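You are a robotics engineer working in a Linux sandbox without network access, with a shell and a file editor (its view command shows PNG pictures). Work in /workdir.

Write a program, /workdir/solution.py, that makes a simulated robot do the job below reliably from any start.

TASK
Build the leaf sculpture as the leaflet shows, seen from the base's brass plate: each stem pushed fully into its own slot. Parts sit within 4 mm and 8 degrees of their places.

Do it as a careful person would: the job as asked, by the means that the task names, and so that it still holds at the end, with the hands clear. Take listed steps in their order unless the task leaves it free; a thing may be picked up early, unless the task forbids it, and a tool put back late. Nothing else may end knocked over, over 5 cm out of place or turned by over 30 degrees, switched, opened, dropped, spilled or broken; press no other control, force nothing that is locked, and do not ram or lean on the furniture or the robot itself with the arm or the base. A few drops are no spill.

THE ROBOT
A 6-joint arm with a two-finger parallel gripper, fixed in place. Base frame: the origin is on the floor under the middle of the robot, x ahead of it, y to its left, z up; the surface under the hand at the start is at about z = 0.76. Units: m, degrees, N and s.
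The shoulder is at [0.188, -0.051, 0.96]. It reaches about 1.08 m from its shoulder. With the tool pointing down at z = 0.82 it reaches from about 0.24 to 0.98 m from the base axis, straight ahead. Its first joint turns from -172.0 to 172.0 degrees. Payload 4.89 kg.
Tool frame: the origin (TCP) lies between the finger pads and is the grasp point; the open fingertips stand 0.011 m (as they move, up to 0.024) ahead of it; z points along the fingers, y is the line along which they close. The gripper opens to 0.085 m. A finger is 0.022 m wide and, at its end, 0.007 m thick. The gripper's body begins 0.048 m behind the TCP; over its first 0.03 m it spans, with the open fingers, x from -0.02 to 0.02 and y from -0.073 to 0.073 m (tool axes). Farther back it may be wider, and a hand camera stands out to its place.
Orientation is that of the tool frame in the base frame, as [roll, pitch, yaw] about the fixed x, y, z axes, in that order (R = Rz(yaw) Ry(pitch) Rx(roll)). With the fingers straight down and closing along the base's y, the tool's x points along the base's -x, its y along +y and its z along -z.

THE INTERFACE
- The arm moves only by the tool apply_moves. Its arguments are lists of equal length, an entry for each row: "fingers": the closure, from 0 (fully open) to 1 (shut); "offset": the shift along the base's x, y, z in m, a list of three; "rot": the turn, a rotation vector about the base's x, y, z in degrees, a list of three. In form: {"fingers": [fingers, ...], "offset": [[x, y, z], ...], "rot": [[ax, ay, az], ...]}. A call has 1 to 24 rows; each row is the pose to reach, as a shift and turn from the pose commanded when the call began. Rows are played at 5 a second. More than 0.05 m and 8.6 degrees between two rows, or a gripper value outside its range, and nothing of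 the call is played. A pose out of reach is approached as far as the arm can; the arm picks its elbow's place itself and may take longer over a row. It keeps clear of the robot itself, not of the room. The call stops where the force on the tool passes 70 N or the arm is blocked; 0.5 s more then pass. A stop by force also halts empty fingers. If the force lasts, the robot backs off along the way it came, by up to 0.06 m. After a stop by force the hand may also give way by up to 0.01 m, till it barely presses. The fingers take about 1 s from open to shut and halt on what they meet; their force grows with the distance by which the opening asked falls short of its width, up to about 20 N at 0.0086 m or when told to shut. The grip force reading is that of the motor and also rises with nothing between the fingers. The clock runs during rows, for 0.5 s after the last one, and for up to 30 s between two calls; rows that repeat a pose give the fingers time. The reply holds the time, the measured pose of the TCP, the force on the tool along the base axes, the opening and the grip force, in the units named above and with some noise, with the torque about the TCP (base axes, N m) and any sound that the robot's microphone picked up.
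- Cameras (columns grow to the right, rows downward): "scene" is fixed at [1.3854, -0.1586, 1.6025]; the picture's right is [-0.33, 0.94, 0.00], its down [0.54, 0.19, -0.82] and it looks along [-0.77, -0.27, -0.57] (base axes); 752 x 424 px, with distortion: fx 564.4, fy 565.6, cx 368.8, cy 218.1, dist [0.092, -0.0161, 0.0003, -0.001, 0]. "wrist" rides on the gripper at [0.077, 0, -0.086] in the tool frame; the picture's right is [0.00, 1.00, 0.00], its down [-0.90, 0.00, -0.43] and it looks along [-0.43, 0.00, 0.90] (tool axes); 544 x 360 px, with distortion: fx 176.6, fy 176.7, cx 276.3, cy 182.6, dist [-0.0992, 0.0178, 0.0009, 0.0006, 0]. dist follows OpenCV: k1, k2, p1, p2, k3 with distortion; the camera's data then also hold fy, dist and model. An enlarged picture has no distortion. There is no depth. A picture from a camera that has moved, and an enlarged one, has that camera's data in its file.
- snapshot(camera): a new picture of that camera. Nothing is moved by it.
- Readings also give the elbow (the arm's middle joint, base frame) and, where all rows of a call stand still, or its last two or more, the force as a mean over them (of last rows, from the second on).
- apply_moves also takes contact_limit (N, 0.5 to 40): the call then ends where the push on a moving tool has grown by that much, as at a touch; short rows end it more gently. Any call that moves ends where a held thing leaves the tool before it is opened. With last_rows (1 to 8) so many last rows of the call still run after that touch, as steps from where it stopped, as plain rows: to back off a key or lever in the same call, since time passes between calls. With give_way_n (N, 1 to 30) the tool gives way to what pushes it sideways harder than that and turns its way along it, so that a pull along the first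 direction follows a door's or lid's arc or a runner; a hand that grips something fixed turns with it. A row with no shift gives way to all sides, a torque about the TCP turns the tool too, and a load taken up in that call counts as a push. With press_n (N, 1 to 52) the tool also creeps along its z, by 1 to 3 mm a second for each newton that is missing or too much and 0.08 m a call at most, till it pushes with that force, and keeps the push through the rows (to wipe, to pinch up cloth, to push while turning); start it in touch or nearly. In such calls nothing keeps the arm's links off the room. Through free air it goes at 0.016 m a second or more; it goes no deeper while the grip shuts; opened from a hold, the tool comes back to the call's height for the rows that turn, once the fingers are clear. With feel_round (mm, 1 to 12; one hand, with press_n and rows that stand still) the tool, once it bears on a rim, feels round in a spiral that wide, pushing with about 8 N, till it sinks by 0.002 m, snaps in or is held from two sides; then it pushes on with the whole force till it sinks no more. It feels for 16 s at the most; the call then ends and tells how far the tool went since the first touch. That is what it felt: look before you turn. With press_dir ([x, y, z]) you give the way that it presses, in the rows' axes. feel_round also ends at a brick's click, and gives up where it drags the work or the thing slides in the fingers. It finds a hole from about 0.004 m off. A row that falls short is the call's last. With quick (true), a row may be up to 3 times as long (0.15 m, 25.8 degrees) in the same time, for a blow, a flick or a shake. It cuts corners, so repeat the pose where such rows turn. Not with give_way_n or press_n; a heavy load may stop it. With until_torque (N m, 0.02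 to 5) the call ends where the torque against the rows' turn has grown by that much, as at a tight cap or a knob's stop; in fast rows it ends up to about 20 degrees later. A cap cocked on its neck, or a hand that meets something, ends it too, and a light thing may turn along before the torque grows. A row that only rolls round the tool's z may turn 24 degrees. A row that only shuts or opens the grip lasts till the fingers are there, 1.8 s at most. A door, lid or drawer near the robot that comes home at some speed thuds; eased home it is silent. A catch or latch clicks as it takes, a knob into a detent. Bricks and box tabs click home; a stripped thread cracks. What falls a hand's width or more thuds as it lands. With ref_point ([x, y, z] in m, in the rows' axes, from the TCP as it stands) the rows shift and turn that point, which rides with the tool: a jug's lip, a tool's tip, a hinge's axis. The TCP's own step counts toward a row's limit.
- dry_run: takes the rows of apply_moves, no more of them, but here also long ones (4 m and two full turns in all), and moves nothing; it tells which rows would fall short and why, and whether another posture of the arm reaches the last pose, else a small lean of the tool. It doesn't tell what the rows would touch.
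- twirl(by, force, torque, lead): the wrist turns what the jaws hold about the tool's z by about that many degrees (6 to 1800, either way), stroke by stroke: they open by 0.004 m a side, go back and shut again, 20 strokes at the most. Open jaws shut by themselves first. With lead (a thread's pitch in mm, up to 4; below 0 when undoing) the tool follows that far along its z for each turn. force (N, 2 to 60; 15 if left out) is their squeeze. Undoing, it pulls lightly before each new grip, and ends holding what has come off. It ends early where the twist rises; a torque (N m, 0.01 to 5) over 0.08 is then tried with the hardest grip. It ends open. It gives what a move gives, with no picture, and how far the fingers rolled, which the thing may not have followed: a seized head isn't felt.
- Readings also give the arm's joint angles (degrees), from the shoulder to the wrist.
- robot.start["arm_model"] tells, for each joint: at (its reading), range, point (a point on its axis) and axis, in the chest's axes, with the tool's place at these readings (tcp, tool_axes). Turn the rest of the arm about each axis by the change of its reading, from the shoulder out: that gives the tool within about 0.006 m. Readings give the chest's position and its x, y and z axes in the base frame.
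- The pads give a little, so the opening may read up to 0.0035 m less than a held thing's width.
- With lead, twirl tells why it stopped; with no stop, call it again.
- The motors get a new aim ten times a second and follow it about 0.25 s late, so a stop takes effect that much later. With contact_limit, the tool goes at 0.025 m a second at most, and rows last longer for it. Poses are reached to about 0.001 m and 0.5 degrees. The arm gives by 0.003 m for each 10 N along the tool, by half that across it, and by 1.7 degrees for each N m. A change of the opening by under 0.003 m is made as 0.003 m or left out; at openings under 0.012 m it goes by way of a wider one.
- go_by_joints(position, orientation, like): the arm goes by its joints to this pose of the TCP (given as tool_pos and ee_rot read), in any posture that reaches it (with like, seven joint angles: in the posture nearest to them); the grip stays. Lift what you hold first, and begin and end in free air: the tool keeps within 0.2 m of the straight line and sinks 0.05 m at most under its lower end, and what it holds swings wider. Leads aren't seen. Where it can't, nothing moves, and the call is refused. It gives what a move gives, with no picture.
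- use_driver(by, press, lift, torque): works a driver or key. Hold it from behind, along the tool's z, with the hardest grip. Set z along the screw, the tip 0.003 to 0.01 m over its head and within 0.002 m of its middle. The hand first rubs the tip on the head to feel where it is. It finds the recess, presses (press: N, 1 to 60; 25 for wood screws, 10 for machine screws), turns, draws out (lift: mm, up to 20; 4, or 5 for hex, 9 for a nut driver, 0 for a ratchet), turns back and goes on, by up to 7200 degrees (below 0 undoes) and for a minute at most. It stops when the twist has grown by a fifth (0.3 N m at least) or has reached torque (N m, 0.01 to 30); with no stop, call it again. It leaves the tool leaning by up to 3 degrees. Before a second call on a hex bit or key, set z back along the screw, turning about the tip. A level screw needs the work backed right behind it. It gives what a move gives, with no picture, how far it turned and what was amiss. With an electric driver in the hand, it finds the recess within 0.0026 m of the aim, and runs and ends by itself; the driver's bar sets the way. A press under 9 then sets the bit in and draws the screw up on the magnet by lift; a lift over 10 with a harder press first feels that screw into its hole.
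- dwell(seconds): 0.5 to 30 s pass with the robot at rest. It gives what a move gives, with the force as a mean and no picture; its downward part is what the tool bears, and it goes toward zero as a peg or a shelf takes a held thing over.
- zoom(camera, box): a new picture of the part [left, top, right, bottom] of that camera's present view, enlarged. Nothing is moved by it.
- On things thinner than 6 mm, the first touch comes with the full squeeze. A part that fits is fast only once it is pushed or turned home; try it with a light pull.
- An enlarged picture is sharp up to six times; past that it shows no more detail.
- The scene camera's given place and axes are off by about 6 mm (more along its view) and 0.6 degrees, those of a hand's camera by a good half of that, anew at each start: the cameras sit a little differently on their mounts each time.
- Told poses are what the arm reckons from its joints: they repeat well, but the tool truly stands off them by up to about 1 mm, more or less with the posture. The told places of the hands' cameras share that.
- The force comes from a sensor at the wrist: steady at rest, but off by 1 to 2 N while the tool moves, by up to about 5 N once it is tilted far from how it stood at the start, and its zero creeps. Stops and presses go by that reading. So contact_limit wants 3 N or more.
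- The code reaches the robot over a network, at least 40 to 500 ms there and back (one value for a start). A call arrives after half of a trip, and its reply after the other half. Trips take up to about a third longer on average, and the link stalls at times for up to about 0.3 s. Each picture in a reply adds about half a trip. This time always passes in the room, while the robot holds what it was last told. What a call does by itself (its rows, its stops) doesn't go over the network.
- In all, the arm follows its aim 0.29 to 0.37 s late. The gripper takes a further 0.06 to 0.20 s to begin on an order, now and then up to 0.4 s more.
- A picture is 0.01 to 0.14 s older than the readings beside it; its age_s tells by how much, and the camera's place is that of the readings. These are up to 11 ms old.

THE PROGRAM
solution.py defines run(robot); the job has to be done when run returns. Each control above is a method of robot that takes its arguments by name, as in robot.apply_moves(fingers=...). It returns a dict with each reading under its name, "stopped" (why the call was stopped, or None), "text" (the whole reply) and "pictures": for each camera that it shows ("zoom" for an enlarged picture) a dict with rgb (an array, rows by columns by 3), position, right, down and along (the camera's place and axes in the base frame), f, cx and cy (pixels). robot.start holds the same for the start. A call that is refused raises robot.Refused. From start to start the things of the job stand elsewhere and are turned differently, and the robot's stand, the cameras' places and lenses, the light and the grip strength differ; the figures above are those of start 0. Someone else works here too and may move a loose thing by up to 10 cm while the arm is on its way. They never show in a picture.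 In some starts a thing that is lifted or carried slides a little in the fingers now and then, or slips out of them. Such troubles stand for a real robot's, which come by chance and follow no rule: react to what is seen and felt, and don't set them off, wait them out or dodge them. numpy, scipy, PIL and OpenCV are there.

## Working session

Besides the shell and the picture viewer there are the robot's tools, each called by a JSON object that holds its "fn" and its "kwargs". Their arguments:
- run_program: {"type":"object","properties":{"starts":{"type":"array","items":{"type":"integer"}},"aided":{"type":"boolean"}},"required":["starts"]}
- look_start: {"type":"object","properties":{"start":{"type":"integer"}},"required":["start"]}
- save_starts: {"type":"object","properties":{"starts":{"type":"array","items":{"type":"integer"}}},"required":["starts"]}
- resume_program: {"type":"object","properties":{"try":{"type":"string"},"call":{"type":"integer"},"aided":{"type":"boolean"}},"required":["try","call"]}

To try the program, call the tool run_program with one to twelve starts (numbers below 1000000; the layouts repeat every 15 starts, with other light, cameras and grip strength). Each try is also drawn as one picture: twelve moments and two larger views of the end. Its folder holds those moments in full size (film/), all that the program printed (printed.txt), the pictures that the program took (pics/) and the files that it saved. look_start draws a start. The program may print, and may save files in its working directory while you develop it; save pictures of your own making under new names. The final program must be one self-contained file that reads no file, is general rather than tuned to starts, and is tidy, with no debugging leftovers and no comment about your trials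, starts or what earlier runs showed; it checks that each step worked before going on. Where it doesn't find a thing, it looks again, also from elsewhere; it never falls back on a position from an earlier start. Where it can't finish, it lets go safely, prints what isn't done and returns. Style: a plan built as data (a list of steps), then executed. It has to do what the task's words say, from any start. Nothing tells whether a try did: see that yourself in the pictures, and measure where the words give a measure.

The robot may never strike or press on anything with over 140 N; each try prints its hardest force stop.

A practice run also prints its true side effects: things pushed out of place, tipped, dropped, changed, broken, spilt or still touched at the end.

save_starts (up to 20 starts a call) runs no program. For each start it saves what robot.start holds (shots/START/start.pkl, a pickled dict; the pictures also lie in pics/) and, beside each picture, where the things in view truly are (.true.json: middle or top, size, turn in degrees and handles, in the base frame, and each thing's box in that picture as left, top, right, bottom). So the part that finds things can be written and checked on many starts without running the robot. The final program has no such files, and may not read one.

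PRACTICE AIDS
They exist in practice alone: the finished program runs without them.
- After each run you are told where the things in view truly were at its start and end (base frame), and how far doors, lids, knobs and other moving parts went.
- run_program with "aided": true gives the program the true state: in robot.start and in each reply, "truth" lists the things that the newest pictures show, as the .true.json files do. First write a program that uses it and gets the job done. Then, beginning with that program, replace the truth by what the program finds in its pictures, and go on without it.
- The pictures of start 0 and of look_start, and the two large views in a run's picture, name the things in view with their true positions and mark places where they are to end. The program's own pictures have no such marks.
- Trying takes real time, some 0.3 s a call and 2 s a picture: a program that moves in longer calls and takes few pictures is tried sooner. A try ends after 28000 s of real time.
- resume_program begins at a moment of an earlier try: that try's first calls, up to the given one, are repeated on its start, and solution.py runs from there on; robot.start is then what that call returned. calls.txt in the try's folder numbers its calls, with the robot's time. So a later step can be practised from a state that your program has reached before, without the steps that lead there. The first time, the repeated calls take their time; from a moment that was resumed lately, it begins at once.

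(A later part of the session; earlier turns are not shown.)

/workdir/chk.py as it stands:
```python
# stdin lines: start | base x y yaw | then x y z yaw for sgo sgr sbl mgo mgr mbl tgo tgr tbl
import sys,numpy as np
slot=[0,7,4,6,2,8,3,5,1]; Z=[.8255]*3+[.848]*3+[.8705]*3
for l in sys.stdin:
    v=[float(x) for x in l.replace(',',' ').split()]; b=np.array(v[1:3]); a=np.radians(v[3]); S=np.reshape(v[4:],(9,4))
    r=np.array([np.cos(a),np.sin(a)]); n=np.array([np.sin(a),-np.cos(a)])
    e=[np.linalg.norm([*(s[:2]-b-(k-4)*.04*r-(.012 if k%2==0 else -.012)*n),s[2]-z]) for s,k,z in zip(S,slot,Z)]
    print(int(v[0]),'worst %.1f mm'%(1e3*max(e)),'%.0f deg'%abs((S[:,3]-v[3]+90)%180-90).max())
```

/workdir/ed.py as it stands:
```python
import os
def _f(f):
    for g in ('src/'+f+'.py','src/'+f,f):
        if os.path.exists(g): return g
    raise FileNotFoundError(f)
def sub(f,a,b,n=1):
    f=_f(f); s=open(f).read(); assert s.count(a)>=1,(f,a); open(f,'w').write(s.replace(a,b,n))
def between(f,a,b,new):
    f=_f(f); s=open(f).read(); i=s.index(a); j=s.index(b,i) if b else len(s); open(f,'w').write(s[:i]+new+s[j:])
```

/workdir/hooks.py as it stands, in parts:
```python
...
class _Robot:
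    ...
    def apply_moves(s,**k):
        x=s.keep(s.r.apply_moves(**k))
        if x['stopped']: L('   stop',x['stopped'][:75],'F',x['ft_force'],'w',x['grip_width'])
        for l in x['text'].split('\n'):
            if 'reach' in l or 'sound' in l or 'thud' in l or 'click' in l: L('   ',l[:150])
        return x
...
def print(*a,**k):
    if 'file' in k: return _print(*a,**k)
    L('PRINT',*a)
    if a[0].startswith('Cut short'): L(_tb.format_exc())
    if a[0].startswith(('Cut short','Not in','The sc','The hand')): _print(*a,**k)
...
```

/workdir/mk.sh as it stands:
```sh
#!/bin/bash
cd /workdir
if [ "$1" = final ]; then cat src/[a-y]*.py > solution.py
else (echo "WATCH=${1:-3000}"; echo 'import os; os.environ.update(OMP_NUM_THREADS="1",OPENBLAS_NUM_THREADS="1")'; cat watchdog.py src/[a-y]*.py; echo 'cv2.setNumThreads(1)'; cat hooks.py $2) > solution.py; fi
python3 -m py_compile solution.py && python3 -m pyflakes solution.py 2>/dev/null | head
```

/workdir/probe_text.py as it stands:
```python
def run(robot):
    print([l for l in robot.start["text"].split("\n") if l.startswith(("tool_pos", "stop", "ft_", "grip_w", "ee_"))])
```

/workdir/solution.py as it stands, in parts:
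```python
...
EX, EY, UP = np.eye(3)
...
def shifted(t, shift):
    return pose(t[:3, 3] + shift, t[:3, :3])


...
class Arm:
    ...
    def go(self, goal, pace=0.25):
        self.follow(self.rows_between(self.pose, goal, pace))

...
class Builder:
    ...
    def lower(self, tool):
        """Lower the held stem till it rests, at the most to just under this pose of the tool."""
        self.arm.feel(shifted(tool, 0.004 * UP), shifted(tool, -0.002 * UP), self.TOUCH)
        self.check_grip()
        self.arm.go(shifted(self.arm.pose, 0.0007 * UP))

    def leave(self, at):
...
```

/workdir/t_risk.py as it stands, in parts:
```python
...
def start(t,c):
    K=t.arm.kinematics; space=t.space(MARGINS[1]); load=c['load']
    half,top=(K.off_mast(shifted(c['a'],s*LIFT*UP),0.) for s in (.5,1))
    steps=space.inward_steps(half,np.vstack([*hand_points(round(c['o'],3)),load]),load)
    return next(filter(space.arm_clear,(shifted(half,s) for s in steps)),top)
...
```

{"fn": "resume_program", "kwargs": {"try": "039_start210", "call": 179}}

```text
start 210: the program ran to its end; ended at 249 s after 0 calls; force stops 1, the hardest at 70 N; side effects: leaf short black is still touched; picture: runs/046_start210/film.png
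truly, at the start (base frame, m): sculpture base middle [0.026, -0.546, 0.776], turned 14.0 degrees; short gold leaf stem middle [0.693, -0.625, 0.765], turned 80.0 degrees; short green leaf stem middle [0.44, -0.404, 0.765], turned 90.0 degrees; short black leaf stem middle [0.611, -0.663, 0.765], turned -95.0 degrees; medium gold leaf stem middle [0.719, -0.506, 0.765], turned -135.0 degrees; medium green leaf stem middle [0.369, -0.531, 0.765], turned 136.0 degrees; medium black leaf stem middle [0.658, -0.42, 0.765], turned -113.0 degrees; tall gold leaf stem middle [0.559, -0.757, 0.774], turned 89.0 degrees; tall green leaf stem middle [0.438, -0.695, 0.765], turned 20.0 degrees; tall black leaf stem middle [0.678, -0.625, 0.774], turned 107.0 degrees; sculpture leaflet middle [0.198, -0.78, 0.893], turned 171.0 degrees; teaspoon middle [-0.19, -0.74, 0.767], turned 80.0 degrees; right table drawer middle [-0.15, -0.56, 0.65], slid to 0.0 (shut 0.0, open 0.33)
truly, at the end (base frame, m): sculpture base middle [0.026, -0.546, 0.776], turned 14.0 degrees; short gold leaf stem middle [0.693, -0.625, 0.765], turned 80.0 degrees; short green leaf stem middle [0.139, -0.506, 0.826], turned 13.0 degrees; short black leaf stem middle [0.47, -0.467, 0.83], turned -2.0 degrees; medium gold leaf stem middle [0.719, -0.506, 0.765], turned -135.0 degrees; medium green leaf stem middle [0.369, -0.531, 0.765], turned 136.0 degrees; medium black leaf stem middle [0.658, -0.42, 0.765], turned -113.0 degrees; tall gold leaf stem middle [0.559, -0.757, 0.774], turned 89.0 degrees; tall green leaf stem middle [0.438, -0.695, 0.765], turned 20.0 degrees; tall black leaf stem middle [0.678, -0.625, 0.774], turned 107.0 degrees; leaf packing block middle [0.535, -0.532, 0.772],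 turned 180.0 degrees; left table drawer middle [0.55, -0.56, 0.65], slid to 0.0 (shut 0.0, open 0.33); remote power key middle [0.522, -0.7, 0.784], slid to -0.0 (shut 0.0, open 0.002); remote channel key middle [0.54, -0.734, 0.784], slid to -0.0 (shut 0.0, open 0.002); television remote middle [0.529, -0.769, 0.772], turned 90.0 degrees; sponge middle [0.65, -0.75, 0.776]
truly, parts that move: right table drawer slides from 0 (shut) to 330 (open) mm: 0 at the start, 0 to 0 on the way, 0 at the end; remote power key slides from 0 (shut) to 2 (open) mm: -0 at the start, -0 to -0 on the way, -0 at the end; left table drawer slides from 0 (shut) to 330 (open) mm: 0 at the start, 0 to 0 on the way, 0 at the end; remote channel key slides from 0 (shut) to 2 (open) mm: -0 at the start, -0 to -0 on the way, -0 at the end
['tool_pos: [0.4699, -0.4478, 0.8239]', 'ee_rot: [-179.8, 45.5, 90.0]', 'ft_force: [0.7, 1.7, -1.9]', 'grip_width: 0.0061', 'stops so far: 1, the hardest at 70 N']
```

```bash
cd /workdir; cp final_v2.py solution.py
```

```text
(no output)
```

```bash
cd /workdir; cp probe_text.py solution.py
```

```text
(no output)
```

{"fn": "resume_program", "kwargs": {"try": "039_start210", "call": 145}}

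```text
start 210: the program ran to its end; ended at 191 s after 0 calls; force stops 0; side effects: leaf short black is still touched; picture: runs/047_start210/film.png
truly, at the start (base frame, m): sculpture base middle [0.026, -0.546, 0.776], turned 14.0 degrees; short gold leaf stem middle [0.693, -0.625, 0.765], turned 80.0 degrees; short green leaf stem middle [0.44, -0.404, 0.765], turned 90.0 degrees; short black leaf stem middle [0.611, -0.663, 0.765], turned -95.0 degrees; medium gold leaf stem middle [0.719, -0.506, 0.765], turned -135.0 degrees; medium green leaf stem middle [0.369, -0.531, 0.765], turned 136.0 degrees; medium black leaf stem middle [0.658, -0.42, 0.765], turned -113.0 degrees; tall gold leaf stem middle [0.559, -0.757, 0.774], turned 89.0 degrees; tall green leaf stem middle [0.438, -0.695, 0.765], turned 20.0 degrees; tall black leaf stem middle [0.678, -0.625, 0.774], turned 107.0 degrees; sculpture leaflet middle [0.198, -0.78, 0.893], turned 171.0 degrees; teaspoon middle [-0.19, -0.74, 0.767], turned 80.0 degrees; right table drawer middle [-0.15, -0.56, 0.65], slid to 0.0 (shut 0.0, open 0.33)
truly, at the end (base frame, m): sculpture base middle [0.026, -0.546, 0.776], turned 14.0 degrees; short gold leaf stem middle [0.693, -0.625, 0.765], turned 80.0 degrees; short green leaf stem middle [0.139, -0.506, 0.826], turned 13.0 degrees; short black leaf stem middle [0.611, -0.663, 0.767], turned -95.0 degrees; medium gold leaf stem middle [0.719, -0.506, 0.765], turned -135.0 degrees; medium green leaf stem middle [0.369, -0.531, 0.765], turned 136.0 degrees; medium black leaf stem middle [0.658, -0.42, 0.765], turned -113.0 degrees; tall gold leaf stem middle [0.559, -0.757, 0.774], turned 89.0 degrees; tall green leaf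 stem middle [0.438, -0.695, 0.765], turned 20.0 degrees; tall black leaf stem middle [0.678, -0.625, 0.774], turned 107.0 degrees; sponge middle [0.65, -0.75, 0.776]; remote channel key middle [0.54, -0.734, 0.784], slid to -0.0 (shut 0.0, open 0.002); remote power key middle [0.522, -0.7, 0.784], slid to -0.0 (shut 0.0, open 0.002); remote mute key middle [0.54, -0.758, 0.784], slid to -0.0 (shut 0.0, open 0.002); remote louder key middle [0.52, -0.734, 0.784], slid to -0.0 (shut 0.0, open 0.002); television remote middle [0.529, -0.769, 0.772], turned 90.0 degrees
truly, parts that move: right table drawer slides from 0 (shut) to 330 (open) mm: 0 at the start, 0 to 0 on the way, 0 at the end; remote power key slides from 0 (shut) to 2 (open) mm: -0 at the start, -0 to -0 on the way, -0 at the end; left table drawer slides from 0 (shut) to 330 (open) mm: 0 at the start, 0 to 0 on the way, 0 at the end; remote channel key slides from 0 (shut) to 2 (open) mm: -0 at the start, -0 to -0 on the way, -0 at the end; remote mute key slides from 0 (shut) to 2 (open) mm: -0 at the start, -0 to -0 on the way, -0 at the end; remote louder key slides from 0 (shut) to 2 (open) mm: -0 at the start, -0 to -0 on the way, -0 at the end
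['tool_pos: [0.6412, -0.6638, 0.7942]', 'ee_rot: [-177.1, -1.7, -95.1]', 'ft_force: [-0.8, 0.2, 3.3]', 'grip_width: 0.004']
```

```bash
cd /workdir; cp final_v2.py solution.py
```

```text
(no output)
```

```bash
cd /workdir; cp probe_text.py solution.py
```

```text
(no output)
```

{"fn": "resume_program", "kwargs": {"try": "039_start210", "call": 163}}

```text
start 210: the program ran to its end; ended at 226 s after 0 calls; force stops 1, the hardest at 70 N; side effects: none; picture: runs/048_start210/film.png
truly, at the start (base frame, m): sculpture base middle [0.026, -0.546, 0.776], turned 14.0 degrees; short gold leaf stem middle [0.693, -0.625, 0.765], turned 80.0 degrees; short green leaf stem middle [0.44, -0.404, 0.765], turned 90.0 degrees; short black leaf stem middle [0.611, -0.663, 0.765], turned -95.0 degrees; medium gold leaf stem middle [0.719, -0.506, 0.765], turned -135.0 degrees; medium green leaf stem middle [0.369, -0.531, 0.765], turned 136.0 degrees; medium black leaf stem middle [0.658, -0.42, 0.765], turned -113.0 degrees; tall gold leaf stem middle [0.559, -0.757, 0.774], turned 89.0 degrees; tall green leaf stem middle [0.438, -0.695, 0.765], turned 20.0 degrees; tall black leaf stem middle [0.678, -0.625, 0.774], turned 107.0 degrees; sculpture leaflet middle [0.198, -0.78, 0.893], turned 171.0 degrees; teaspoon middle [-0.19, -0.74, 0.767], turned 80.0 degrees; right table drawer middle [-0.15, -0.56, 0.65], slid to 0.0 (shut 0.0, open 0.33)
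truly, at the end (base frame, m): sculpture base middle [0.026, -0.546, 0.776], turned 14.0 degrees; short gold leaf stem middle [0.693, -0.625, 0.765], turned 80.0 degrees; short green leaf stem middle [0.139, -0.506, 0.826], turned 13.0 degrees; short black leaf stem middle [0.213, -0.601, 0.765], turned 89.0 degrees; medium gold leaf stem middle [0.719, -0.506, 0.765], turned -135.0 degrees; medium green leaf stem middle [0.369, -0.531, 0.765], turned 136.0 degrees; medium black leaf stem middle [0.658, -0.42, 0.765], turned -113.0 degrees; tall gold leaf stem middle [0.559, -0.757, 0.774], turned 89.0 degrees; tall green leaf stem middle [0.438, -0.695, 0.765], turned 20.0 degrees; tall black leaf stem middle [0.678, -0.625, 0.774], turned 107.0 degrees; sculpture leaflet middle [0.198, -0.78, 0.893], turned 171.0 degrees; remote power key middle [0.522, -0.7, 0.784], slid to -0.0 (shut 0.0, open 0.002); leaf packing block middle [0.535, -0.532, 0.772], turned 180.0 degrees; remote channel key middle [0.54, -0.734, 0.784], slid to -0.0 (shut 0.0, open 0.002); yellow tulip middle [0.226, -0.958, 0.768], turned 5.0 degrees; television remote middle [0.529, -0.769, 0.772], turned 90.0 degrees
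truly, parts that move: right table drawer slides from 0 (shut) to 330 (open) mm: 0 at the start, 0 to 0 on the way, 0 at the end; remote channel key slides from 0 (shut) to 2 (open) mm: -0 at the start, -0 to -0 on the way, -0 at the end; remote power key slides from 0 (shut) to 2 (open) mm: -0 at the start, -0 to -0 on the way, -0 at the end; remote mute key slides from 0 (shut) to 2 (open) mm: -0 at the start, -0 to -0 on the way, -0 at the end; remote louder key slides from 0 (shut) to 2 (open) mm: -0 at the start, -0 to -0 on the way, -0 at the end; remote quieter key slides from 0 (shut) to 2 (open) mm: -0 at the start, -0 to -0 on the way, -0 at the end
['tool_pos: [0.208, -0.6019, 0.7855]', 'ee_rot: [176.7, -48.3, -178.0]', 'ft_force: [2.1, -1.5, 0.9]', 'grip_width: 0.0187', 'stops so far: 1, the hardest at 70 N']
```

```bash
cd /workdir; cp final_v2.py solution.py
```

```text
(no output)
```

```bash
cd /workdir; cp probe_text.py solution.py
```

```text
(no output)
```

{"fn": "resume_program", "kwargs": {"try": "039_start210", "call": 152}}

```text
start 210: the program ran to its end; ended at 206 s after 0 calls; force stops 0; side effects: leaf short black is still touched; picture: runs/049_start210/film.png
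truly, at the start (base frame, m): sculpture base middle [0.026, -0.546, 0.776], turned 14.0 degrees; short gold leaf stem middle [0.693, -0.625, 0.765], turned 80.0 degrees; short green leaf stem middle [0.44, -0.404, 0.765], turned 90.0 degrees; short black leaf stem middle [0.611, -0.663, 0.765], turned -95.0 degrees; medium gold leaf stem middle [0.719, -0.506, 0.765], turned -135.0 degrees; medium green leaf stem middle [0.369, -0.531, 0.765], turned 136.0 degrees; medium black leaf stem middle [0.658, -0.42, 0.765], turned -113.0 degrees; tall gold leaf stem middle [0.559, -0.757, 0.774], turned 89.0 degrees; tall green leaf stem middle [0.438, -0.695, 0.765], turned 20.0 degrees; tall black leaf stem middle [0.678, -0.625, 0.774], turned 107.0 degrees; sculpture leaflet middle [0.198, -0.78, 0.893], turned 171.0 degrees; teaspoon middle [-0.19, -0.74, 0.767], turned 80.0 degrees; right table drawer middle [-0.15, -0.56, 0.65], slid to 0.0 (shut 0.0, open 0.33)
truly, at the end (base frame, m): sculpture base middle [0.026, -0.546, 0.776], turned 14.0 degrees; short gold leaf stem middle [0.693, -0.625, 0.765], turned 80.0 degrees; short green leaf stem middle [0.139, -0.506, 0.826], turned 13.0 degrees; short black leaf stem middle [0.214, -0.6, 0.765], turned 89.0 degrees; medium gold leaf stem middle [0.719, -0.506, 0.765], turned -135.0 degrees; medium green leaf stem middle [0.369, -0.531, 0.765], turned 136.0 degrees; medium black leaf stem middle [0.658, -0.42, 0.765], turned -113.0 degrees; tall gold leaf stem middle [0.559, -0.757, 0.774], turned 89.0 degrees; tall green leaf stem middle [0.438, -0.695, 0.765], turned 20.0 degrees; tall black leaf stem middle [0.678, -0.625, 0.774], turned 107.0 degrees; sculpture leaflet middle [0.198, -0.78, 0.893], turned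 171.0 degrees; remote power key middle [0.522, -0.7, 0.784], slid to -0.0 (shut 0.0, open 0.002); leaf packing block middle [0.535, -0.532, 0.772], turned 180.0 degrees; yellow tulip middle [0.226, -0.958, 0.768], turned 5.0 degrees; right table drawer middle [-0.15, -0.56, 0.65], slid to 0.0 (shut 0.0, open 0.33); remote channel key middle [0.54, -0.734, 0.784], slid to -0.0 (shut 0.0, open 0.002)
truly, parts that move: right table drawer slides from 0 (shut) to 330 (open) mm: 0 at the start, 0 to 0 on the way, 0 at the end; remote channel key slides from 0 (shut) to 2 (open) mm: -0 at the start, -0 to -0 on the way, -0 at the end; remote power key slides from 0 (shut) to 2 (open) mm: -0 at the start, -0 to -0 on the way, -0 at the end; remote mute key slides from 0 (shut) to 2 (open) mm: -0 at the start, -0 to -0 on the way, -0 at the end; remote louder key slides from 0 (shut) to 2 (open) mm: -0 at the start, -0 to -0 on the way, -0 at the end; remote quieter key slides from 0 (shut) to 2 (open) mm: -0 at the start, -0 to -0 on the way, -0 at the end
['tool_pos: [0.185, -0.6025, 0.7943]', 'ee_rot: [-174.6, -2.6, 89.3]', 'ft_force: [0.2, -0.1, 0.2]', 'grip_width: 0.004', "stopped in row 10: the force on the tool changed by as much as was asked; the commanded pose now lies on the row's line, as far along as the tool got"]
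```

```bash
cd /workdir; cp final_v2.py solution.py
```

```text
(no output)
```

```bash
cd /workdir; cp probe_text.py solution.py
```

```text
(no output)
```

{"fn": "resume_program", "kwargs": {"try": "039_start210", "call": 154}}

```text
start 210: the program ran to its end; ended at 209 s after 0 calls; force stops 1, the hardest at 70 N; side effects: leaf short black is still touched; picture: runs/050_start210/film.png
truly, at the start (base frame, m): sculpture base middle [0.026, -0.546, 0.776], turned 14.0 degrees; short gold leaf stem middle [0.693, -0.625, 0.765], turned 80.0 degrees; short green leaf stem middle [0.44, -0.404, 0.765], turned 90.0 degrees; short black leaf stem middle [0.611, -0.663, 0.765], turned -95.0 degrees; medium gold leaf stem middle [0.719, -0.506, 0.765], turned -135.0 degrees; medium green leaf stem middle [0.369, -0.531, 0.765], turned 136.0 degrees; medium black leaf stem middle [0.658, -0.42, 0.765], turned -113.0 degrees; tall gold leaf stem middle [0.559, -0.757, 0.774], turned 89.0 degrees; tall green leaf stem middle [0.438, -0.695, 0.765], turned 20.0 degrees; tall black leaf stem middle [0.678, -0.625, 0.774], turned 107.0 degrees; sculpture leaflet middle [0.198, -0.78, 0.893], turned 171.0 degrees; teaspoon middle [-0.19, -0.74, 0.767], turned 80.0 degrees; right table drawer middle [-0.15, -0.56, 0.65], slid to 0.0 (shut 0.0, open 0.33)
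truly, at the end (base frame, m): sculpture base middle [0.026, -0.546, 0.776], turned 14.0 degrees; short gold leaf stem middle [0.693, -0.625, 0.765], turned 80.0 degrees; short green leaf stem middle [0.139, -0.506, 0.826], turned 13.0 degrees; short black leaf stem middle [0.214, -0.601, 0.765], turned 89.0 degrees; medium gold leaf stem middle [0.719, -0.506, 0.765], turned -135.0 degrees; medium green leaf stem middle [0.369, -0.531, 0.765], turned 136.0 degrees; medium black leaf stem middle [0.658, -0.42, 0.765], turned -113.0 degrees; tall gold leaf stem middle [0.559, -0.757, 0.774], turned 89.0 degrees; tall green leaf stem middle [0.438, -0.695, 0.765], turned 20.0 degrees; tall black leaf stem middle [0.678, -0.625, 0.774], turned 107.0 degrees; sculpture leaflet middle [0.198, -0.78, 0.893], turned 171.0 degrees; remote power key middle [0.522, -0.7, 0.784], slid to -0.0 (shut 0.0, open 0.002); leaf packing block middle [0.535, -0.532, 0.772], turned 180.0 degrees; yellow tulip middle [0.226, -0.958, 0.768], turned 5.0 degrees; right table drawer middle [-0.15, -0.56, 0.65], slid to 0.0 (shut 0.0, open 0.33); remote channel key middle [0.54, -0.734, 0.784], slid to -0.0 (shut 0.0, open 0.002)
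truly, parts that move: right table drawer slides from 0 (shut) to 330 (open) mm: 0 at the start, 0 to 0 on the way, 0 at the end; remote power key slides from 0 (shut) to 2 (open) mm: -0 at the start, -0 to -0 on the way, -0 at the end; remote channel key slides from 0 (shut) to 2 (open) mm: -0 at the start, -0 to -0 on the way, -0 at the end
['tool_pos: [0.1854, -0.6029, 0.7955]', 'ee_rot: [-174.2, -2.4, 89.6]', 'ft_force: [0.4, 0.1, 0.0]', 'grip_width: 0.0158', 'stops so far: 1, the hardest at 70 N', 'stopped in row 1: the force on the tool passed its limit at 70 N (the readings are from after the stop); the commanded pose is now the measured one']
```

```bash
cd /workdir; cp final_v2.py solution.py; cat src/b_hand.py | head -80; grep -n "flange" src/*.py
```

```text
# ---------------------------------------------------------------------------
# The hand, as convex parts in the tool frame
# ---------------------------------------------------------------------------

PAD_HALF_WIDTH = 0.011


def fingertip(opening):
    """How far the fingertips stand ahead of the TCP."""
    return -0.0325 + np.sqrt(0.057 ** 2 - (opening / 2 - 0.006) ** 2)


def finger_parts(opening):
    """Pad, finger and linkage on the +y side."""
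    h, t, share = opening / 2, fingertip(opening), opening / 0.085
    knuckle_y, knuckle_z = 0.064 + 0.006 * share, -0.064 - 0.022 * share
    ankle = [(h, t - 0.037), (h + 0.015, t - 0.037), (h + 0.035, t - 0.046)]
    links = [(h, t - 0.055), (h + 0.038, t - 0.052), (knuckle_y, knuckle_z),
             (knuckle_y, knuckle_z - 0.01), (0.04, -0.1), (0.004, -0.1)]
    return [box((-0.011, 0.011), (h, h + 0.007), (t - 0.038, t)),
            box((-0.009, 0.009), (h, h + 0.0145), (t - 0.045, t - 0.006)),
            np.array([(x, y, z) for x in (-0.0135, 0.0135) for y, z in ankle + links[:2]]),
            np.array([(x, y, z) for x in (-0.0195, 0.0195) for y, z in links])]


def body_parts():
    """Palm, housing, cable box, camera and the camera's strut."""
    rim = [0.042 * heading(a)[:2] for a in range(0, 360, 45)]
    lens = box(*[(-0.015, 0.015)] * 3) @ turn(EY, -25.5).T + [0.082, 0, -0.0985]
    return [box((-0.02, 0.02), (-0.03, 0.03), (-0.1, -0.048)),
            np.array([(x, y, z) for x, y in rim for z in (-0.2, -0.1)]),
            box((-0.054, -0.028), (-0.018, 0.018), (-0.124, -0.084)),
            lens,
            np.vstack([box((0.03,), (-0.007, 0.007), (-0.128, -0.112)),
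                       box((0.075,), (-0.007, 0.007), (-0.112, -0.096))])]


class Solid:
    """Convex parts, for the distance of points from them."""

    def __init__(self, parts):
        faces = [np.unique(ConvexHull(part).equations.round(6), axis=0) for part in parts]
        self.corners = np.vstack(parts)
        self.faces = np.vstack(faces).astype(np.float32)
        self.firsts = np.cumsum([0] + [len(f) for f in faces[:-1]])

    def distance(self, points):
        """At most the true distance; below zero inside."""
        over = self.faces[:, :3] @ np.asarray(points, np.float32).T + self.faces[:, 3:]
        return np.min([part.max(0) for part in np.split(over, self.firsts[1:])], axis=0)


@lru_cache(maxsize=None)
def hand_solids(opening):
    """The fingers on the +y side, and the rest of the hand."""
    parts = finger_parts(opening)
    return Solid(parts[:2]), Solid(parts[2:] + body_parts())


def hand_gaps(tool, opening, points, radii):
    """How far beads are from the fingers, and from the rest of the hand."""
    local = apply(inverse(tool), points)
    local[:, 1] = abs(local[:, 1])
    return [solid.distance(local) - radii for solid in hand_solids(opening)]


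src/i_space.py:50:def flange_pinch(roll, offset, flip):
src/i_space.py:107:                grasps.append(Grasp(flange_pinch(roll, offset, flip), 0.004, 0.0005, 4.5 + 50 * abs(offset),
src/i_space.py:108:                                    ("flange", offset, round(roll / 90), 0, flip), grounded=True))
```

```bash
cd /workdir; cat > probe_open.py <<'EOF'
def brief(tag, r):
    print(tag, [l[:70] for l in r["text"].split("\n") if l.startswith(("tool_pos", "stop", "grip_w"))])
def run(robot):
    import numpy as np
    z0 = np.array(robot.start["tool_pos"])
    def mv(f, dz, n=2, **k):
        return robot.apply_moves(fingers=[f] * n, offset=[[0, 0, dz]] * n, rot=[[0, 0, 0]] * n, **k)
    for back in (0.0015, 0.0007, 0.0015, 0.0007, 0.0003, 0.0015):
        mv(1.0, back)
        brief(back, mv(1 - 0.016 / 0.085, 0))
        mv(1.0, 0.003); mv(1.0, 0, 5)
        n = 8
        r = robot.apply_moves(fingers=[1.0] * n, offset=[[0, 0, -0.001 * (k + 1)] for k in range(n)], rot=[[0, 0, 0]] * n, contact_limit=4)
        brief("   down", r)
EOF
cp probe_open.py solution.py
```

```text
(no output)
```

{"fn": "resume_program", "kwargs": {"try": "039_start210", "call": 152}}

```text
start 210: the program ran to its end; ended at 254 s after 30 calls; force stops 0; side effects: leaf short black is still touched; picture: runs/051_start210/film.png
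truly, at the start (base frame, m): sculpture base middle [0.026, -0.546, 0.776], turned 14.0 degrees; short gold leaf stem middle [0.693, -0.625, 0.765], turned 80.0 degrees; short green leaf stem middle [0.44, -0.404, 0.765], turned 90.0 degrees; short black leaf stem middle [0.611, -0.663, 0.765], turned -95.0 degrees; medium gold leaf stem middle [0.719, -0.506, 0.765], turned -135.0 degrees; medium green leaf stem middle [0.369, -0.531, 0.765], turned 136.0 degrees; medium black leaf stem middle [0.658, -0.42, 0.765], turned -113.0 degrees; tall gold leaf stem middle [0.559, -0.757, 0.774], turned 89.0 degrees; tall green leaf stem middle [0.438, -0.695, 0.765], turned 20.0 degrees; tall black leaf stem middle [0.678, -0.625, 0.774], turned 107.0 degrees; sculpture leaflet middle [0.198, -0.78, 0.893], turned 171.0 degrees; teaspoon middle [-0.19, -0.74, 0.767], turned 80.0 degrees; right table drawer middle [-0.15, -0.56, 0.65], slid to 0.0 (shut 0.0, open 0.33)
truly, at the end (base frame, m): sculpture base middle [0.026, -0.546, 0.776], turned 14.0 degrees; short gold leaf stem middle [0.693, -0.625, 0.765], turned 80.0 degrees; short green leaf stem middle [0.139, -0.506, 0.826], turned 13.0 degrees; short black leaf stem middle [0.214, -0.602, 0.765], turned 89.0 degrees; medium gold leaf stem middle [0.719, -0.506, 0.765], turned -135.0 degrees; medium green leaf stem middle [0.369, -0.531, 0.765], turned 136.0 degrees; medium black leaf stem middle [0.658, -0.42, 0.765], turned -113.0 degrees; tall gold leaf stem middle [0.559, -0.757, 0.774], turned 89.0 degrees; tall green leaf stem middle [0.438, -0.695, 0.765], turned 20.0 degrees; tall black leaf stem middle [0.678, -0.625, 0.774], turned 107.0 degrees; sculpture leaflet middle [0.198, -0.78, 0.893],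 turned 171.0 degrees; remote power key middle [0.522, -0.7, 0.784], slid to -0.0 (shut 0.0, open 0.002); leaf packing block middle [0.535, -0.532, 0.772], turned 180.0 degrees; yellow tulip middle [0.226, -0.958, 0.768], turned 5.0 degrees; right table drawer middle [-0.15, -0.56, 0.65], slid to 0.0 (shut 0.0, open 0.33); remote channel key middle [0.54, -0.734, 0.784], slid to -0.0 (shut 0.0, open 0.002)
truly, parts that move: right table drawer slides from 0 (shut) to 330 (open) mm: 0 at the start, 0 to 0 on the way, 0 at the end; remote power key slides from 0 (shut) to 2 (open) mm: -0 at the start, -0 to -0 on the way, -0 at the end; remote channel key slides from 0 (shut) to 2 (open) mm: -0 at the start, -0 to -0 on the way, -0 at the end
0.0015 ['tool_pos: [0.1847, -0.6038, 0.7956]', 'grip_width: 0.0158']
   down ['tool_pos: [0.1849, -0.6036, 0.7974]', 'grip_width: 0.0', 'stopped in row 6: the force on the tool changed by as much as was aske']
0.0007 ['tool_pos: [0.1849, -0.6035, 0.7985]', 'grip_width: 0.0158']
   down ['tool_pos: [0.1849, -0.6036, 0.7974]', 'grip_width: 0.0', 'stopped in row 7: the force on the tool changed by as much as was aske']
0.0015 ['tool_pos: [0.1848, -0.6037, 0.7985]', 'grip_width: 0.0158']
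   down ['tool_pos: [0.1847, -0.6039, 0.7975]', 'grip_width: 0.0', 'stopped in row 8: the force on the tool changed by as much as was aske']
0.0007 ['tool_pos: [0.1841, -0.6031, 0.7984]', 'grip_width: 0.0158']
   down ['tool_pos: [0.1846, -0.6031, 0.7975]', 'grip_width: 0.0', 'stopped in row 8: the force on the tool changed by as much as was aske']
0.0003 ['tool_pos: [0.1846, -0.6032, 0.7975]', 'grip_width: 0.0158']
   down ['tool_pos: [0.1845, -0.6035, 0.7973]', 'grip_width: 0.0', 'stopped in row 7: the force on the tool changed by as much as was aske']
0.0015 ['tool_pos: [0.1845, -0.6033, 0.7984]', 'grip_width: 0.0158']
   down ['tool_pos: [0.1847, -0.6034, 0.7973]', 'grip_width: 0.0', 'stopped in row 8: the force on the tool changed by as much as was aske']
```

```bash
cd /workdir; cp final_v2.py solution.py; sed -n 44,62p src/i_space.py; sed -n 100,110p src/i_space.py
```

```text
    side, sine, cosine = heading(roll + 90), np.sin(np.radians(pitch)), np.cos(np.radians(pitch))
    z, x = -side * cosine - UP * sine, side * sine - UP * cosine
    tips = UP * place - side * depth + np.sign(pitch) * PAD_HALF_WIDTH * x
    return pose(tips - z * fingertip(0.006), axes(z, flip * x))


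def flange_pinch(roll, offset, flip):
    """The tool's pose in a stem's frame, to pinch the collar by its faces with the fingertips on the tenon."""
    side, across = heading(roll + 90), heading(roll)
    tips = UP * (TENON + COLLAR_TOP) / 2 + side * (abs(side) @ [0.006, 0.0035, 0]) + across * offset
    return pose(tips + side * fingertip(0.004), axes(-side, flip * across))


@lru_cache(maxsize=None)
def shank_places(length, roll, pitch, depth):
    """Places on the shank where the pads fit between collar and leaf, with the play at each."""
    points, radii, shank = stem_beads(length)
    places = np.arange(COLLAR_TOP + 0.002, length - LEAF, 0.001)
    moved = (points[~shank] - places[:, None, None] * UP).reshape(-1, 3)
        grasps += [Grasp(pinch(place, roll, pitch, flip, depth), width, spare, cost + 0.9 * (flip < 0),
                         (kind, round(place / 0.025), round(roll / 90), pitch, flip))
                   for kind, place, pitch, depth, width, spare, cost in kinds
                   if abs(place - balance) < lever or kind == "leaf"]
        corner = np.sign(heading(roll + 90)) * [0.009, 0.0065, 0] @ heading(roll)
        for offset in () if upright else (0, 0.009, -0.009):
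            if askew < 6 or offset * corner >= 0:
                grasps.append(Grasp(flange_pinch(roll, offset, flip), 0.004, 0.0005, 4.5 + 50 * abs(offset),
                                    ("flange", offset, round(roll / 90), 0, flip), grounded=True))
    points, radii, _ = stem_beads(length)
    return [grasp for grasp in grasps if hand_gaps(grasp.tool, grasp.width, points, radii)[1].min() > 0.002]
```

```bash
cd /workdir; cat > e2.py <<'EOF'
from ed import *
sub('l_work','''        self.arm.go(shifted(self.arm.pose, 0.0007 * UP))
''','''        dip = min(abs(tool[2, 1]) * (self.opening - self.arm.opening) / 2, 0.001)  # of the lower finger, as it opens
        self.arm.go(shifted(self.arm.pose, (0.0009 + dip) * UP))
''')
EOF
python3 e2.py; ./mk.sh final; python3 lint.py; awk 'length>120' solution.py; cp solution.py final_v3.py; diff final_v2.py final_v3.py; grep -n "#" solution.py | grep -v -- "-----" | cut -c1-170; head -30 solution.py
```

```text
unused globals ['run']
unused def run
2251c2251,2252
<         self.arm.go(shifted(self.arm.pose, 0.0007 * UP))
---
>         dip = min(abs(tool[2, 1]) * (self.opening - self.arm.opening) / 2, 0.001)  # of the lower finger, as it opens
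>         self.arm.go(shifted(self.arm.pose, (0.0009 + dip) * UP))
24:# Geometry. A pose is a 4 x 4 matrix; lengths are in m and angles in degrees.
90:# The hand, as convex parts in the tool frame
156:# Pictures
305:# The arm
314:    # The robot's mast limits the swing of the first joint, by the lean of the second and by how far out the wrist is.
318:    # The last four joints keep within these angles, clear of straight and of folded postures.
336:        self.barred = []  # postures that the arm has turned out not to reach
529:# Fitting the outlines of known things to the edges in pictures
606:# The sculpture's base and the packing block
841:# Stems. A stem's frame is at the tip of its tenon: z runs up to the leaf, x across the leaf.
902:        self.failed = set()  # grasps that did not work where it is now
903:        self.unsuited = set()  # manners of holding it that did not get it into a hole
904:        self.detours = []  # where it has been put on its way: in the block, or None for on the table
979:        if self.colour == "black":  # in deep shade the wood is black too, but warmer and still lighter
1165:# The table and whatever else stands on it
1309:# Grasps, and the room that the robot has for them
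1313:INLAND = 0.15  # how far within the table's edge a stem is best carried
1330:    tool: np.ndarray  # the tool's pose in the stem's frame
1331:    width: float  # of what comes between the pads
1332:    spare: float  # how much shallower it may be
1335:    grounded: bool = False  # whether the fingertips are to go down till they touch
1604:# Planning. A stem goes to its slot in one move if a grasp suits both places. Otherwise it is first
1605:# laid down afresh or stood in a hole of the block, where it can be taken another way.
1611:ELBOW_ROOM = 0.14  # how near a standing stem may be in the hand's way
1813:# What is known of the things on the table, and the looking that keeps it true
2067:# Taking stems and putting them down
2076:    # How far a held stem may be off, along and about its axes with y across the pads, and how it may have slid
2080:    # Where the tenon feels for its hole, one try after the other
2241:            if depth(self.grasp.tool) < -0.0015:  # it met the top early, so it has slid down in the fingers
2251:        dip = min(abs(tool[2, 1]) * (self.opening - self.arm.opening) / 2, 0.001)  # of the lower finger, as it opens
2376:# The plan
2379:# The leaflet's design, from left to right as seen from the brass plate
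2391:# What is done before a step that was cut short is tried again, and at the end whatever came of the plan
"""Builds the leaf sculpture: nine stems, each pushed home in its own slot of the base.

The robot surveys the table with both cameras, finds the base, the packing block and the stems, and
maps what else stands there. It then seats the stems in the leaflet's order, regrasping where no grasp
suits both places. Each grip and each insertion is checked by sight and by touch, a stem that slips is
sought and taken again, and the finished sculpture is looked over. The steps are listed in PLAN, at the
end of this file.
"""

import copy
import itertools
from contextlib import suppress
from dataclasses import dataclass, replace
from functools import cached_property, lru_cache

import cv2
import numpy as np
from scipy import ndimage
from scipy.optimize import least_squares
from scipy.spatial import ConvexHull, cKDTree
from scipy.spatial.transform import Rotation

# ---------------------------------------------------------------------------
# Geometry. A pose is a 4 x 4 matrix; lengths are in m and angles in degrees.
# ---------------------------------------------------------------------------

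EX, EY, UP = np.eye(3)


def unit(v):
```

{"fn": "run_program", "kwargs": {"starts": [212,213,214,215]}}

```text
start 212: the program ran to its end; ended at 1229 s after 792 calls; force stops 0; side effects: none; picture: runs/052_start212/film.png
truly, at the start (base frame, m): sculpture base middle [0.125, -0.552, 0.776], turned -165.0 degrees; short gold leaf stem middle [0.708, -0.571, 0.767], turned 40.0 degrees; short green leaf stem middle [0.699, -0.435, 0.765], turned -127.0 degrees; short black leaf stem middle [0.652, -0.582, 0.767], turned 109.0 degrees; medium gold leaf stem middle [0.735, -0.486, 0.765], turned -86.0 degrees; medium green leaf stem middle [0.469, -0.367, 0.765], turned -96.0 degrees; medium black leaf stem middle [0.664, -0.419, 0.773], turned -13.0 degrees; tall gold leaf stem middle [0.636, -0.601, 0.765], turned 106.0 degrees; tall green leaf stem middle [0.6, -0.547, 0.863], turned 180.0 degrees; tall black leaf stem middle [0.35, -0.473, 0.783], turned 137.0 degrees; sculpture leaflet middle [0.229, -0.758, 0.893], turned 177.0 degrees; teaspoon middle [-0.19, -0.69, 0.767], turned 80.0 degrees; right table drawer middle [-0.15, -0.51, 0.65], slid to 0.0 (shut 0.0, open 0.33); mug middle [-0.31, -0.7, 0.807], turned 150.0 degrees
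truly, at the end (base frame, m): sculpture base middle [0.125, -0.552, 0.776], turned -165.0 degrees; short gold leaf stem middle [0.276, -0.498, 0.826], turned 15.0 degrees; short green leaf stem middle [0.013, -0.596, 0.826], turned -166.0 degrees; short black leaf stem middle [0.122, -0.541, 0.826], turned 14.0 degrees; medium gold leaf stem middle [0.045, -0.562, 0.848], turned -165.0 degrees; medium green leaf stem middle [0.199, -0.519, 0.848], turned 14.0 degrees; medium black leaf stem middle [-0.032, -0.583, 0.848], turned 14.0 degrees; tall gold leaf stem middle [0.167, -0.553, 0.871], turned 14.0 degrees; tall green leaf stem middle [0.09, -0.575, 0.871], turned -166.0 degrees; tall black leaf stem middle [0.244, -0.532, 0.871], turned -165.0 degrees; sculpture leaflet middle [0.229, -0.758, 0.893], turned 177.0 degrees; teaspoon middle [-0.19, -0.69, 0.767], turned 80.0 degrees; tumbler middle [-0.03, -0.92, 0.806], turned 180.0 degrees; milk jug middle [-0.18, -0.89, 0.81], turned -180.0 degrees; mug middle [-0.31, -0.7, 0.807], turned 150.0 degrees
truly, parts that move: right table drawer slides from 0 (shut) to 330 (open) mm: 0 at the start, 0 to 0 on the way, 0 at the end; remote power key slides from 0 (shut) to 2 (open) mm: -0 at the start, -0 to -0 on the way, -0 at the end; remote louder key slides from 0 (shut) to 2 (open) mm: -0 at the start, -0 to -0 on the way, -0 at the end; remote channel key slides from 0 (shut) to 2 (open) mm: -0 at the start, -0 to -0 on the way, -0 at the end; remote quieter key slides from 0 (shut) to 2 (open) mm: -0 at the start, -0 to -0 on the way, -0 at the end; remote mute key slides from 0 (shut) to 2 (open) mm: -0 at the start, -0 to -0 on the way, -0 at the end; spray trigger turns from 0 (shut) to 20 (open) degrees: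 -0 at the start, -0 to -0 on the way, -0 at the end; left table drawer slides from 0 (shut) to 330 (open) mm: 0 at the start, 0 to 0 on the way, 0 at the end
short black stem: stopped in row 5: the held thing left the tool; the commanded pose is now the measured one
tall gold stem: held so, it leaves no room for the hand
The sculpture is built.

start 213: the program ran to its end; ended at 1178 s after 781 calls; force stops 0; side effects: none; picture: runs/052_start213/film.png
truly, at the start (base frame, m): sculpture base middle [0.397, 0.174, 0.776], turned -59.0 degrees; short gold leaf stem middle [0.382, 0.65, 0.818], turned -93.0 degrees; short green leaf stem middle [0.313, 0.789, 0.765], turned -169.0 degrees; short black leaf stem middle [0.502, 0.478, 0.765], turned -13.0 degrees; medium gold leaf stem middle [0.382, 0.585, 0.84], turned -90.0 degrees; medium green leaf stem middle [0.488, 0.768, 0.765], turned 137.0 degrees; medium black leaf stem middle [0.427, 0.4, 0.765], turned 38.0 degrees; tall gold leaf stem middle [0.295, 0.469, 0.765], turned 77.0 degrees; tall green leaf stem middle [0.573, 0.637, 0.765], turned 115.0 degrees; tall black leaf stem middle [0.253, 0.583, 0.765], turned 173.0 degrees; sculpture leaflet middle [0.645, 0.307, 0.893], turned -90.0 degrees; lid middle [0.97, 0.13, 0.97], turned -90.0 degrees; yellow tulip middle [0.808, 0.276, 0.768], turned 95.0 degrees; tumbler middle [0.82, 0.02, 0.806], turned -90.0 degrees
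truly, at the end (base frame, m): sculpture base middle [0.397, 0.174, 0.776], turned -59.0 degrees; short gold leaf stem middle [0.304, 0.305, 0.826], turned -59.0 degrees; short green leaf stem middle [0.469, 0.077, 0.826], turned 120.0 degrees; short black leaf stem middle [0.387, 0.168, 0.826], turned -60.0 degrees; medium gold leaf stem middle [0.428, 0.099, 0.848], turned -59.0 degrees; medium green leaf stem middle [0.346, 0.236, 0.848], turned -61.0 degrees; medium black leaf stem middle [0.47, 0.03, 0.848], turned -60.0 degrees; tall gold leaf stem middle [0.387, 0.214, 0.871], turned 120.0 degrees; tall green leaf stem middle [0.428, 0.145, 0.871], turned 121.0 degrees; tall black leaf stem middle [0.346, 0.283, 0.871], turned 119.0 degrees; sculpture leaflet middle [0.648, 0.307, 0.893], turned -90.0 degrees; teaspoon middle [0.59, -0.14, 0.767], turned 170.0 degrees
truly, parts that move: remote power key slides from 0 (shut) to 2 (open) mm: -0 at the start, -0 to -0 on the way, -0 at the end; remote louder key slides from 0 (shut) to 2 (open) mm: -0 at the start, -0 to -0 on the way, -0 at the end; remote channel key slides from 0 (shut) to 2 (open) mm: -0 at the start, -0 to -0 on the way, -0 at the end; remote quieter key slides from 0 (shut) to 2 (open) mm: -0 at the start, -0 to -0 on the way, -0 at the end; remote mute key slides from 0 (shut) to 2 (open) mm: -0 at the start, -0 to -0 on the way, -0 at the end; spray trigger turns from 0 (shut) to 20 (open) degrees: -0 at the start, -0 to -0 on the way, -0 at the end; right table drawer slides from 0 (shut) to 330 (open) mm: 0 at the start, 0 to 0 on the way, 0 at the end; left table drawer slides from 0 (shut) to 330 (open) mm: 0 at the start, 0 to 0 on the way, 0 at the end
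medium green stem: held so, it leaves no room for the hand
tall gold stem: the stem slipped out of the fingers
tall gold stem: stopped in row 5: the held thing left the tool; the commanded pose is now the measured one
The sculpture is built.

start 214: the program ran to its end; ended at 1202 s after 708 calls; force stops 0; side effects: none; picture: runs/052_start214/film.png
truly, at the start (base frame, m): sculpture base middle [0.269, -0.406, 0.776], turned 174.0 degrees; short gold leaf stem middle [0.588, -0.312, 0.765], turned -100.0 degrees; short green leaf stem middle [0.847, -0.4, 0.765], turned 93.0 degrees; short black leaf stem middle [0.599, -0.427, 0.787], turned 89.0 degrees; medium gold leaf stem middle [0.685, -0.432, 0.84], turned 174.0 degrees; medium green leaf stem middle [0.831, -0.603, 0.765], turned 18.0 degrees; medium black leaf stem middle [0.739, -0.66, 0.765], turned 168.0 degrees; tall gold leaf stem middle [0.521, -0.553, 0.765], turned -84.0 degrees; tall green leaf stem middle [0.699, -0.381, 0.787], turned -156.0 degrees; tall black leaf stem middle [0.895, -0.462, 0.774], turned -178.0 degrees; teaspoon middle [-0.04, -0.64, 0.767], turned 80.0 degrees; right table drawer middle [0.0, -0.46, 0.65], slid to 0.0 (shut 0.0, open 0.33); mug middle [-0.16, -0.65, 0.807], turned 150.0 degrees; sculpture leaflet middle [0.397, -0.716, 0.893], turned 179.0 degrees
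truly, at the end (base frame, m): sculpture base middle [0.269, -0.406, 0.776], turned 174.0 degrees; short gold leaf stem middle [0.43, -0.411, 0.826], turned -7.0 degrees; short green leaf stem middle [0.149, -0.407, 0.826], turned -7.0 degrees; short black leaf stem middle [0.271, -0.395, 0.826], turned 173.0 degrees; medium gold leaf stem middle [0.191, -0.387, 0.848], turned -6.0 degrees; medium green leaf stem middle [0.35, -0.402, 0.848], turned -7.0 degrees; medium black leaf stem middle [0.111, -0.379, 0.848], turned -7.0 degrees; tall gold leaf stem middle [0.308, -0.423, 0.871], turned 173.0 degrees; tall green leaf stem middle [0.228, -0.414, 0.871], turned 173.0 degrees; tall black leaf stem middle [0.388, -0.43, 0.871], turned -6.0 degrees; teaspoon middle [-0.04, -0.64, 0.767], turned 80.0 degrees; sculpture leaflet middle [0.397, -0.716, 0.893], turned 179.0 degrees
truly, parts that move: right table drawer slides from 0 (shut) to 330 (open) mm: 0 at the start, 0 to 0 on the way, 0 at the end; remote power key slides from 0 (shut) to 2 (open) mm: -0 at the start, -0 to -0 on the way, -0 at the end; remote louder key slides from 0 (shut) to 2 (open) mm: -0 at the start, -0 to -0 on the way, -0 at the end; remote channel key slides from 0 (shut) to 2 (open) mm: -0 at the start, -0 to -0 on the way, -0 at the end; remote mute key slides from 0 (shut) to 2 (open) mm: -0 at the start, -0 to -0 on the way, -0 at the end; remote quieter key slides from 0 (shut) to 2 (open) mm: -0 at the start, -0 to -0 on the way, -0 at the end; spray trigger turns from 0 (shut) to 20 (open) degrees: -0 at the start, -0 to -0 on the way, -0 at the end; left table drawer slides from 0 (shut) to 330 (open) mm: 0 at the start, 0 to 0 on the way, 0 at the end
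short green stem: held so, it leaves no room for the hand
The sculpture is built.

start 215: the program ran to its end; ended at 995 s after 575 calls; force stops 0; side effects: none; picture: runs/052_start215/film.png
truly, at the start (base frame, m): sculpture base middle [0.165, -0.538, 0.776], turned -19.0 degrees; short gold leaf stem middle [0.578, -0.433, 0.794], turned 151.0 degrees; short green leaf stem middle [0.667, -0.691, 0.765], turned 0.0 degrees; short black leaf stem middle [0.717, -0.685, 0.765], turned 49.0 degrees; medium gold leaf stem middle [0.686, -0.407, 0.765], turned -91.0 degrees; medium green leaf stem middle [0.577, -0.652, 0.784], turned 135.0 degrees; medium black leaf stem middle [0.65, -0.532, 0.84], turned -180.0 degrees; tall gold leaf stem middle [0.789, -0.559, 0.765], turned 50.0 degrees; tall green leaf stem middle [0.541, -0.534, 0.787], turned 86.0 degrees; tall black leaf stem middle [0.585, -0.597, 0.863], turned -180.0 degrees; sculpture leaflet middle [0.234, -0.813, 0.893], turned 178.0 degrees
truly, at the end (base frame, m): sculpture base middle [0.165, -0.538, 0.776], turned -19.0 degrees; short gold leaf stem middle [0.01, -0.497, 0.826], turned -19.0 degrees; short green leaf stem middle [0.282, -0.566, 0.826], turned -19.0 degrees; short black leaf stem middle [0.161, -0.55, 0.826], turned -19.0 degrees; medium gold leaf stem middle [0.237, -0.576, 0.848], turned -19.0 degrees; medium green leaf stem middle [0.085, -0.524, 0.848], turned 160.0 degrees; medium black leaf stem middle [0.312, -0.602, 0.848], turned -18.0 degrees; tall gold leaf stem middle [0.131, -0.514, 0.871], turned -18.0 degrees; tall green leaf stem middle [0.207, -0.54, 0.871], turned -19.0 degrees; tall black leaf stem middle [0.056,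 -0.488, 0.871], turned 162.0 degrees; sculpture leaflet middle [0.234, -0.813, 0.893], turned 178.0 degrees; teaspoon middle [-0.14, -0.74, 0.767], turned 80.0 degrees
truly, parts that move: remote power key slides from 0 (shut) to 2 (open) mm: -0 at the start, -0 to -0 on the way, -0 at the end; remote louder key slides from 0 (shut) to 2 (open) mm: -0 at the start, -0 to -0 on the way, -0 at the end; remote channel key slides from 0 (shut) to 2 (open) mm: -0 at the start, -0 to -0 on the way, -0 at the end; remote quieter key slides from 0 (shut) to 2 (open) mm: -0 at the start, -0 to -0 on the way, -0 at the end; remote mute key slides from 0 (shut) to 2 (open) mm: -0 at the start, -0 to -0 on the way, -0 at the end; spray trigger turns from 0 (shut) to 20 (open) degrees: -0 at the start, -0 to -0 on the way, -0 at the end; left table drawer slides from 0 (shut) to 330 (open) mm: 0 at the start, 0 to 0 on the way, 0 at the end
tall black stem: stopped in row 5: the held thing left the tool; the commanded pose is now the measured one
The sculpture is built.
```

```bash
cd /workdir; python3 chk.py <<'EOF'
212 0.125 -0.552 -165 0.276 -0.498 0.826 15 0.013 -0.596 0.826 -166 0.122 -0.541 0.826 14 0.045 -0.562 0.848 -165 0.199 -0.519 0.848 14 -0.032 -0.583 0.848 14 0.167 -0.553 0.871 14 0.09 -0.575 0.871 -166 0.244 -0.532 0.871 -165
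213 0.397 0.174 -59 0.304 0.305 0.826 -59 0.469 0.077 0.826 120 0.387 0.168 0.826 -60 0.428 0.099 0.848 -59 0.346 0.236 0.848 -61 0.47 0.03 0.848 -60 0.387 0.214 0.871 120 0.428 0.145 0.871 121 0.346 0.283 0.871 119
214 0.269 -0.406 174 0.43 -0.411 0.826 -7 0.149 -0.407 0.826 -7 0.271 -0.395 0.826 173 0.191 -0.387 0.848 -6 0.35 -0.402 0.848 -7 0.111 -0.379 0.848 -7 0.308 -0.423 0.871 173 0.228 -0.414 0.871 173 0.388 -0.43 0.871 -6
215 0.165 -0.538 -19 0.01 -0.497 0.826 -19 0.282 -0.566 0.826 -19 0.161 -0.55 0.826 -19 0.237 -0.576 0.848 -19 0.085 -0.524 0.848 160 0.312 -0.602 0.848 -18 0.131 -0.514 0.871 -18 0.207 -0.54 0.871 -19 0.056 -0.488 0.871 162
EOF
cmp solution.py final_v3.py
```

```text
212 worst 1.7 mm 1 deg
213 worst 1.1 mm 2 deg
214 worst 1.8 mm 1 deg
215 worst 0.9 mm 1 deg
```

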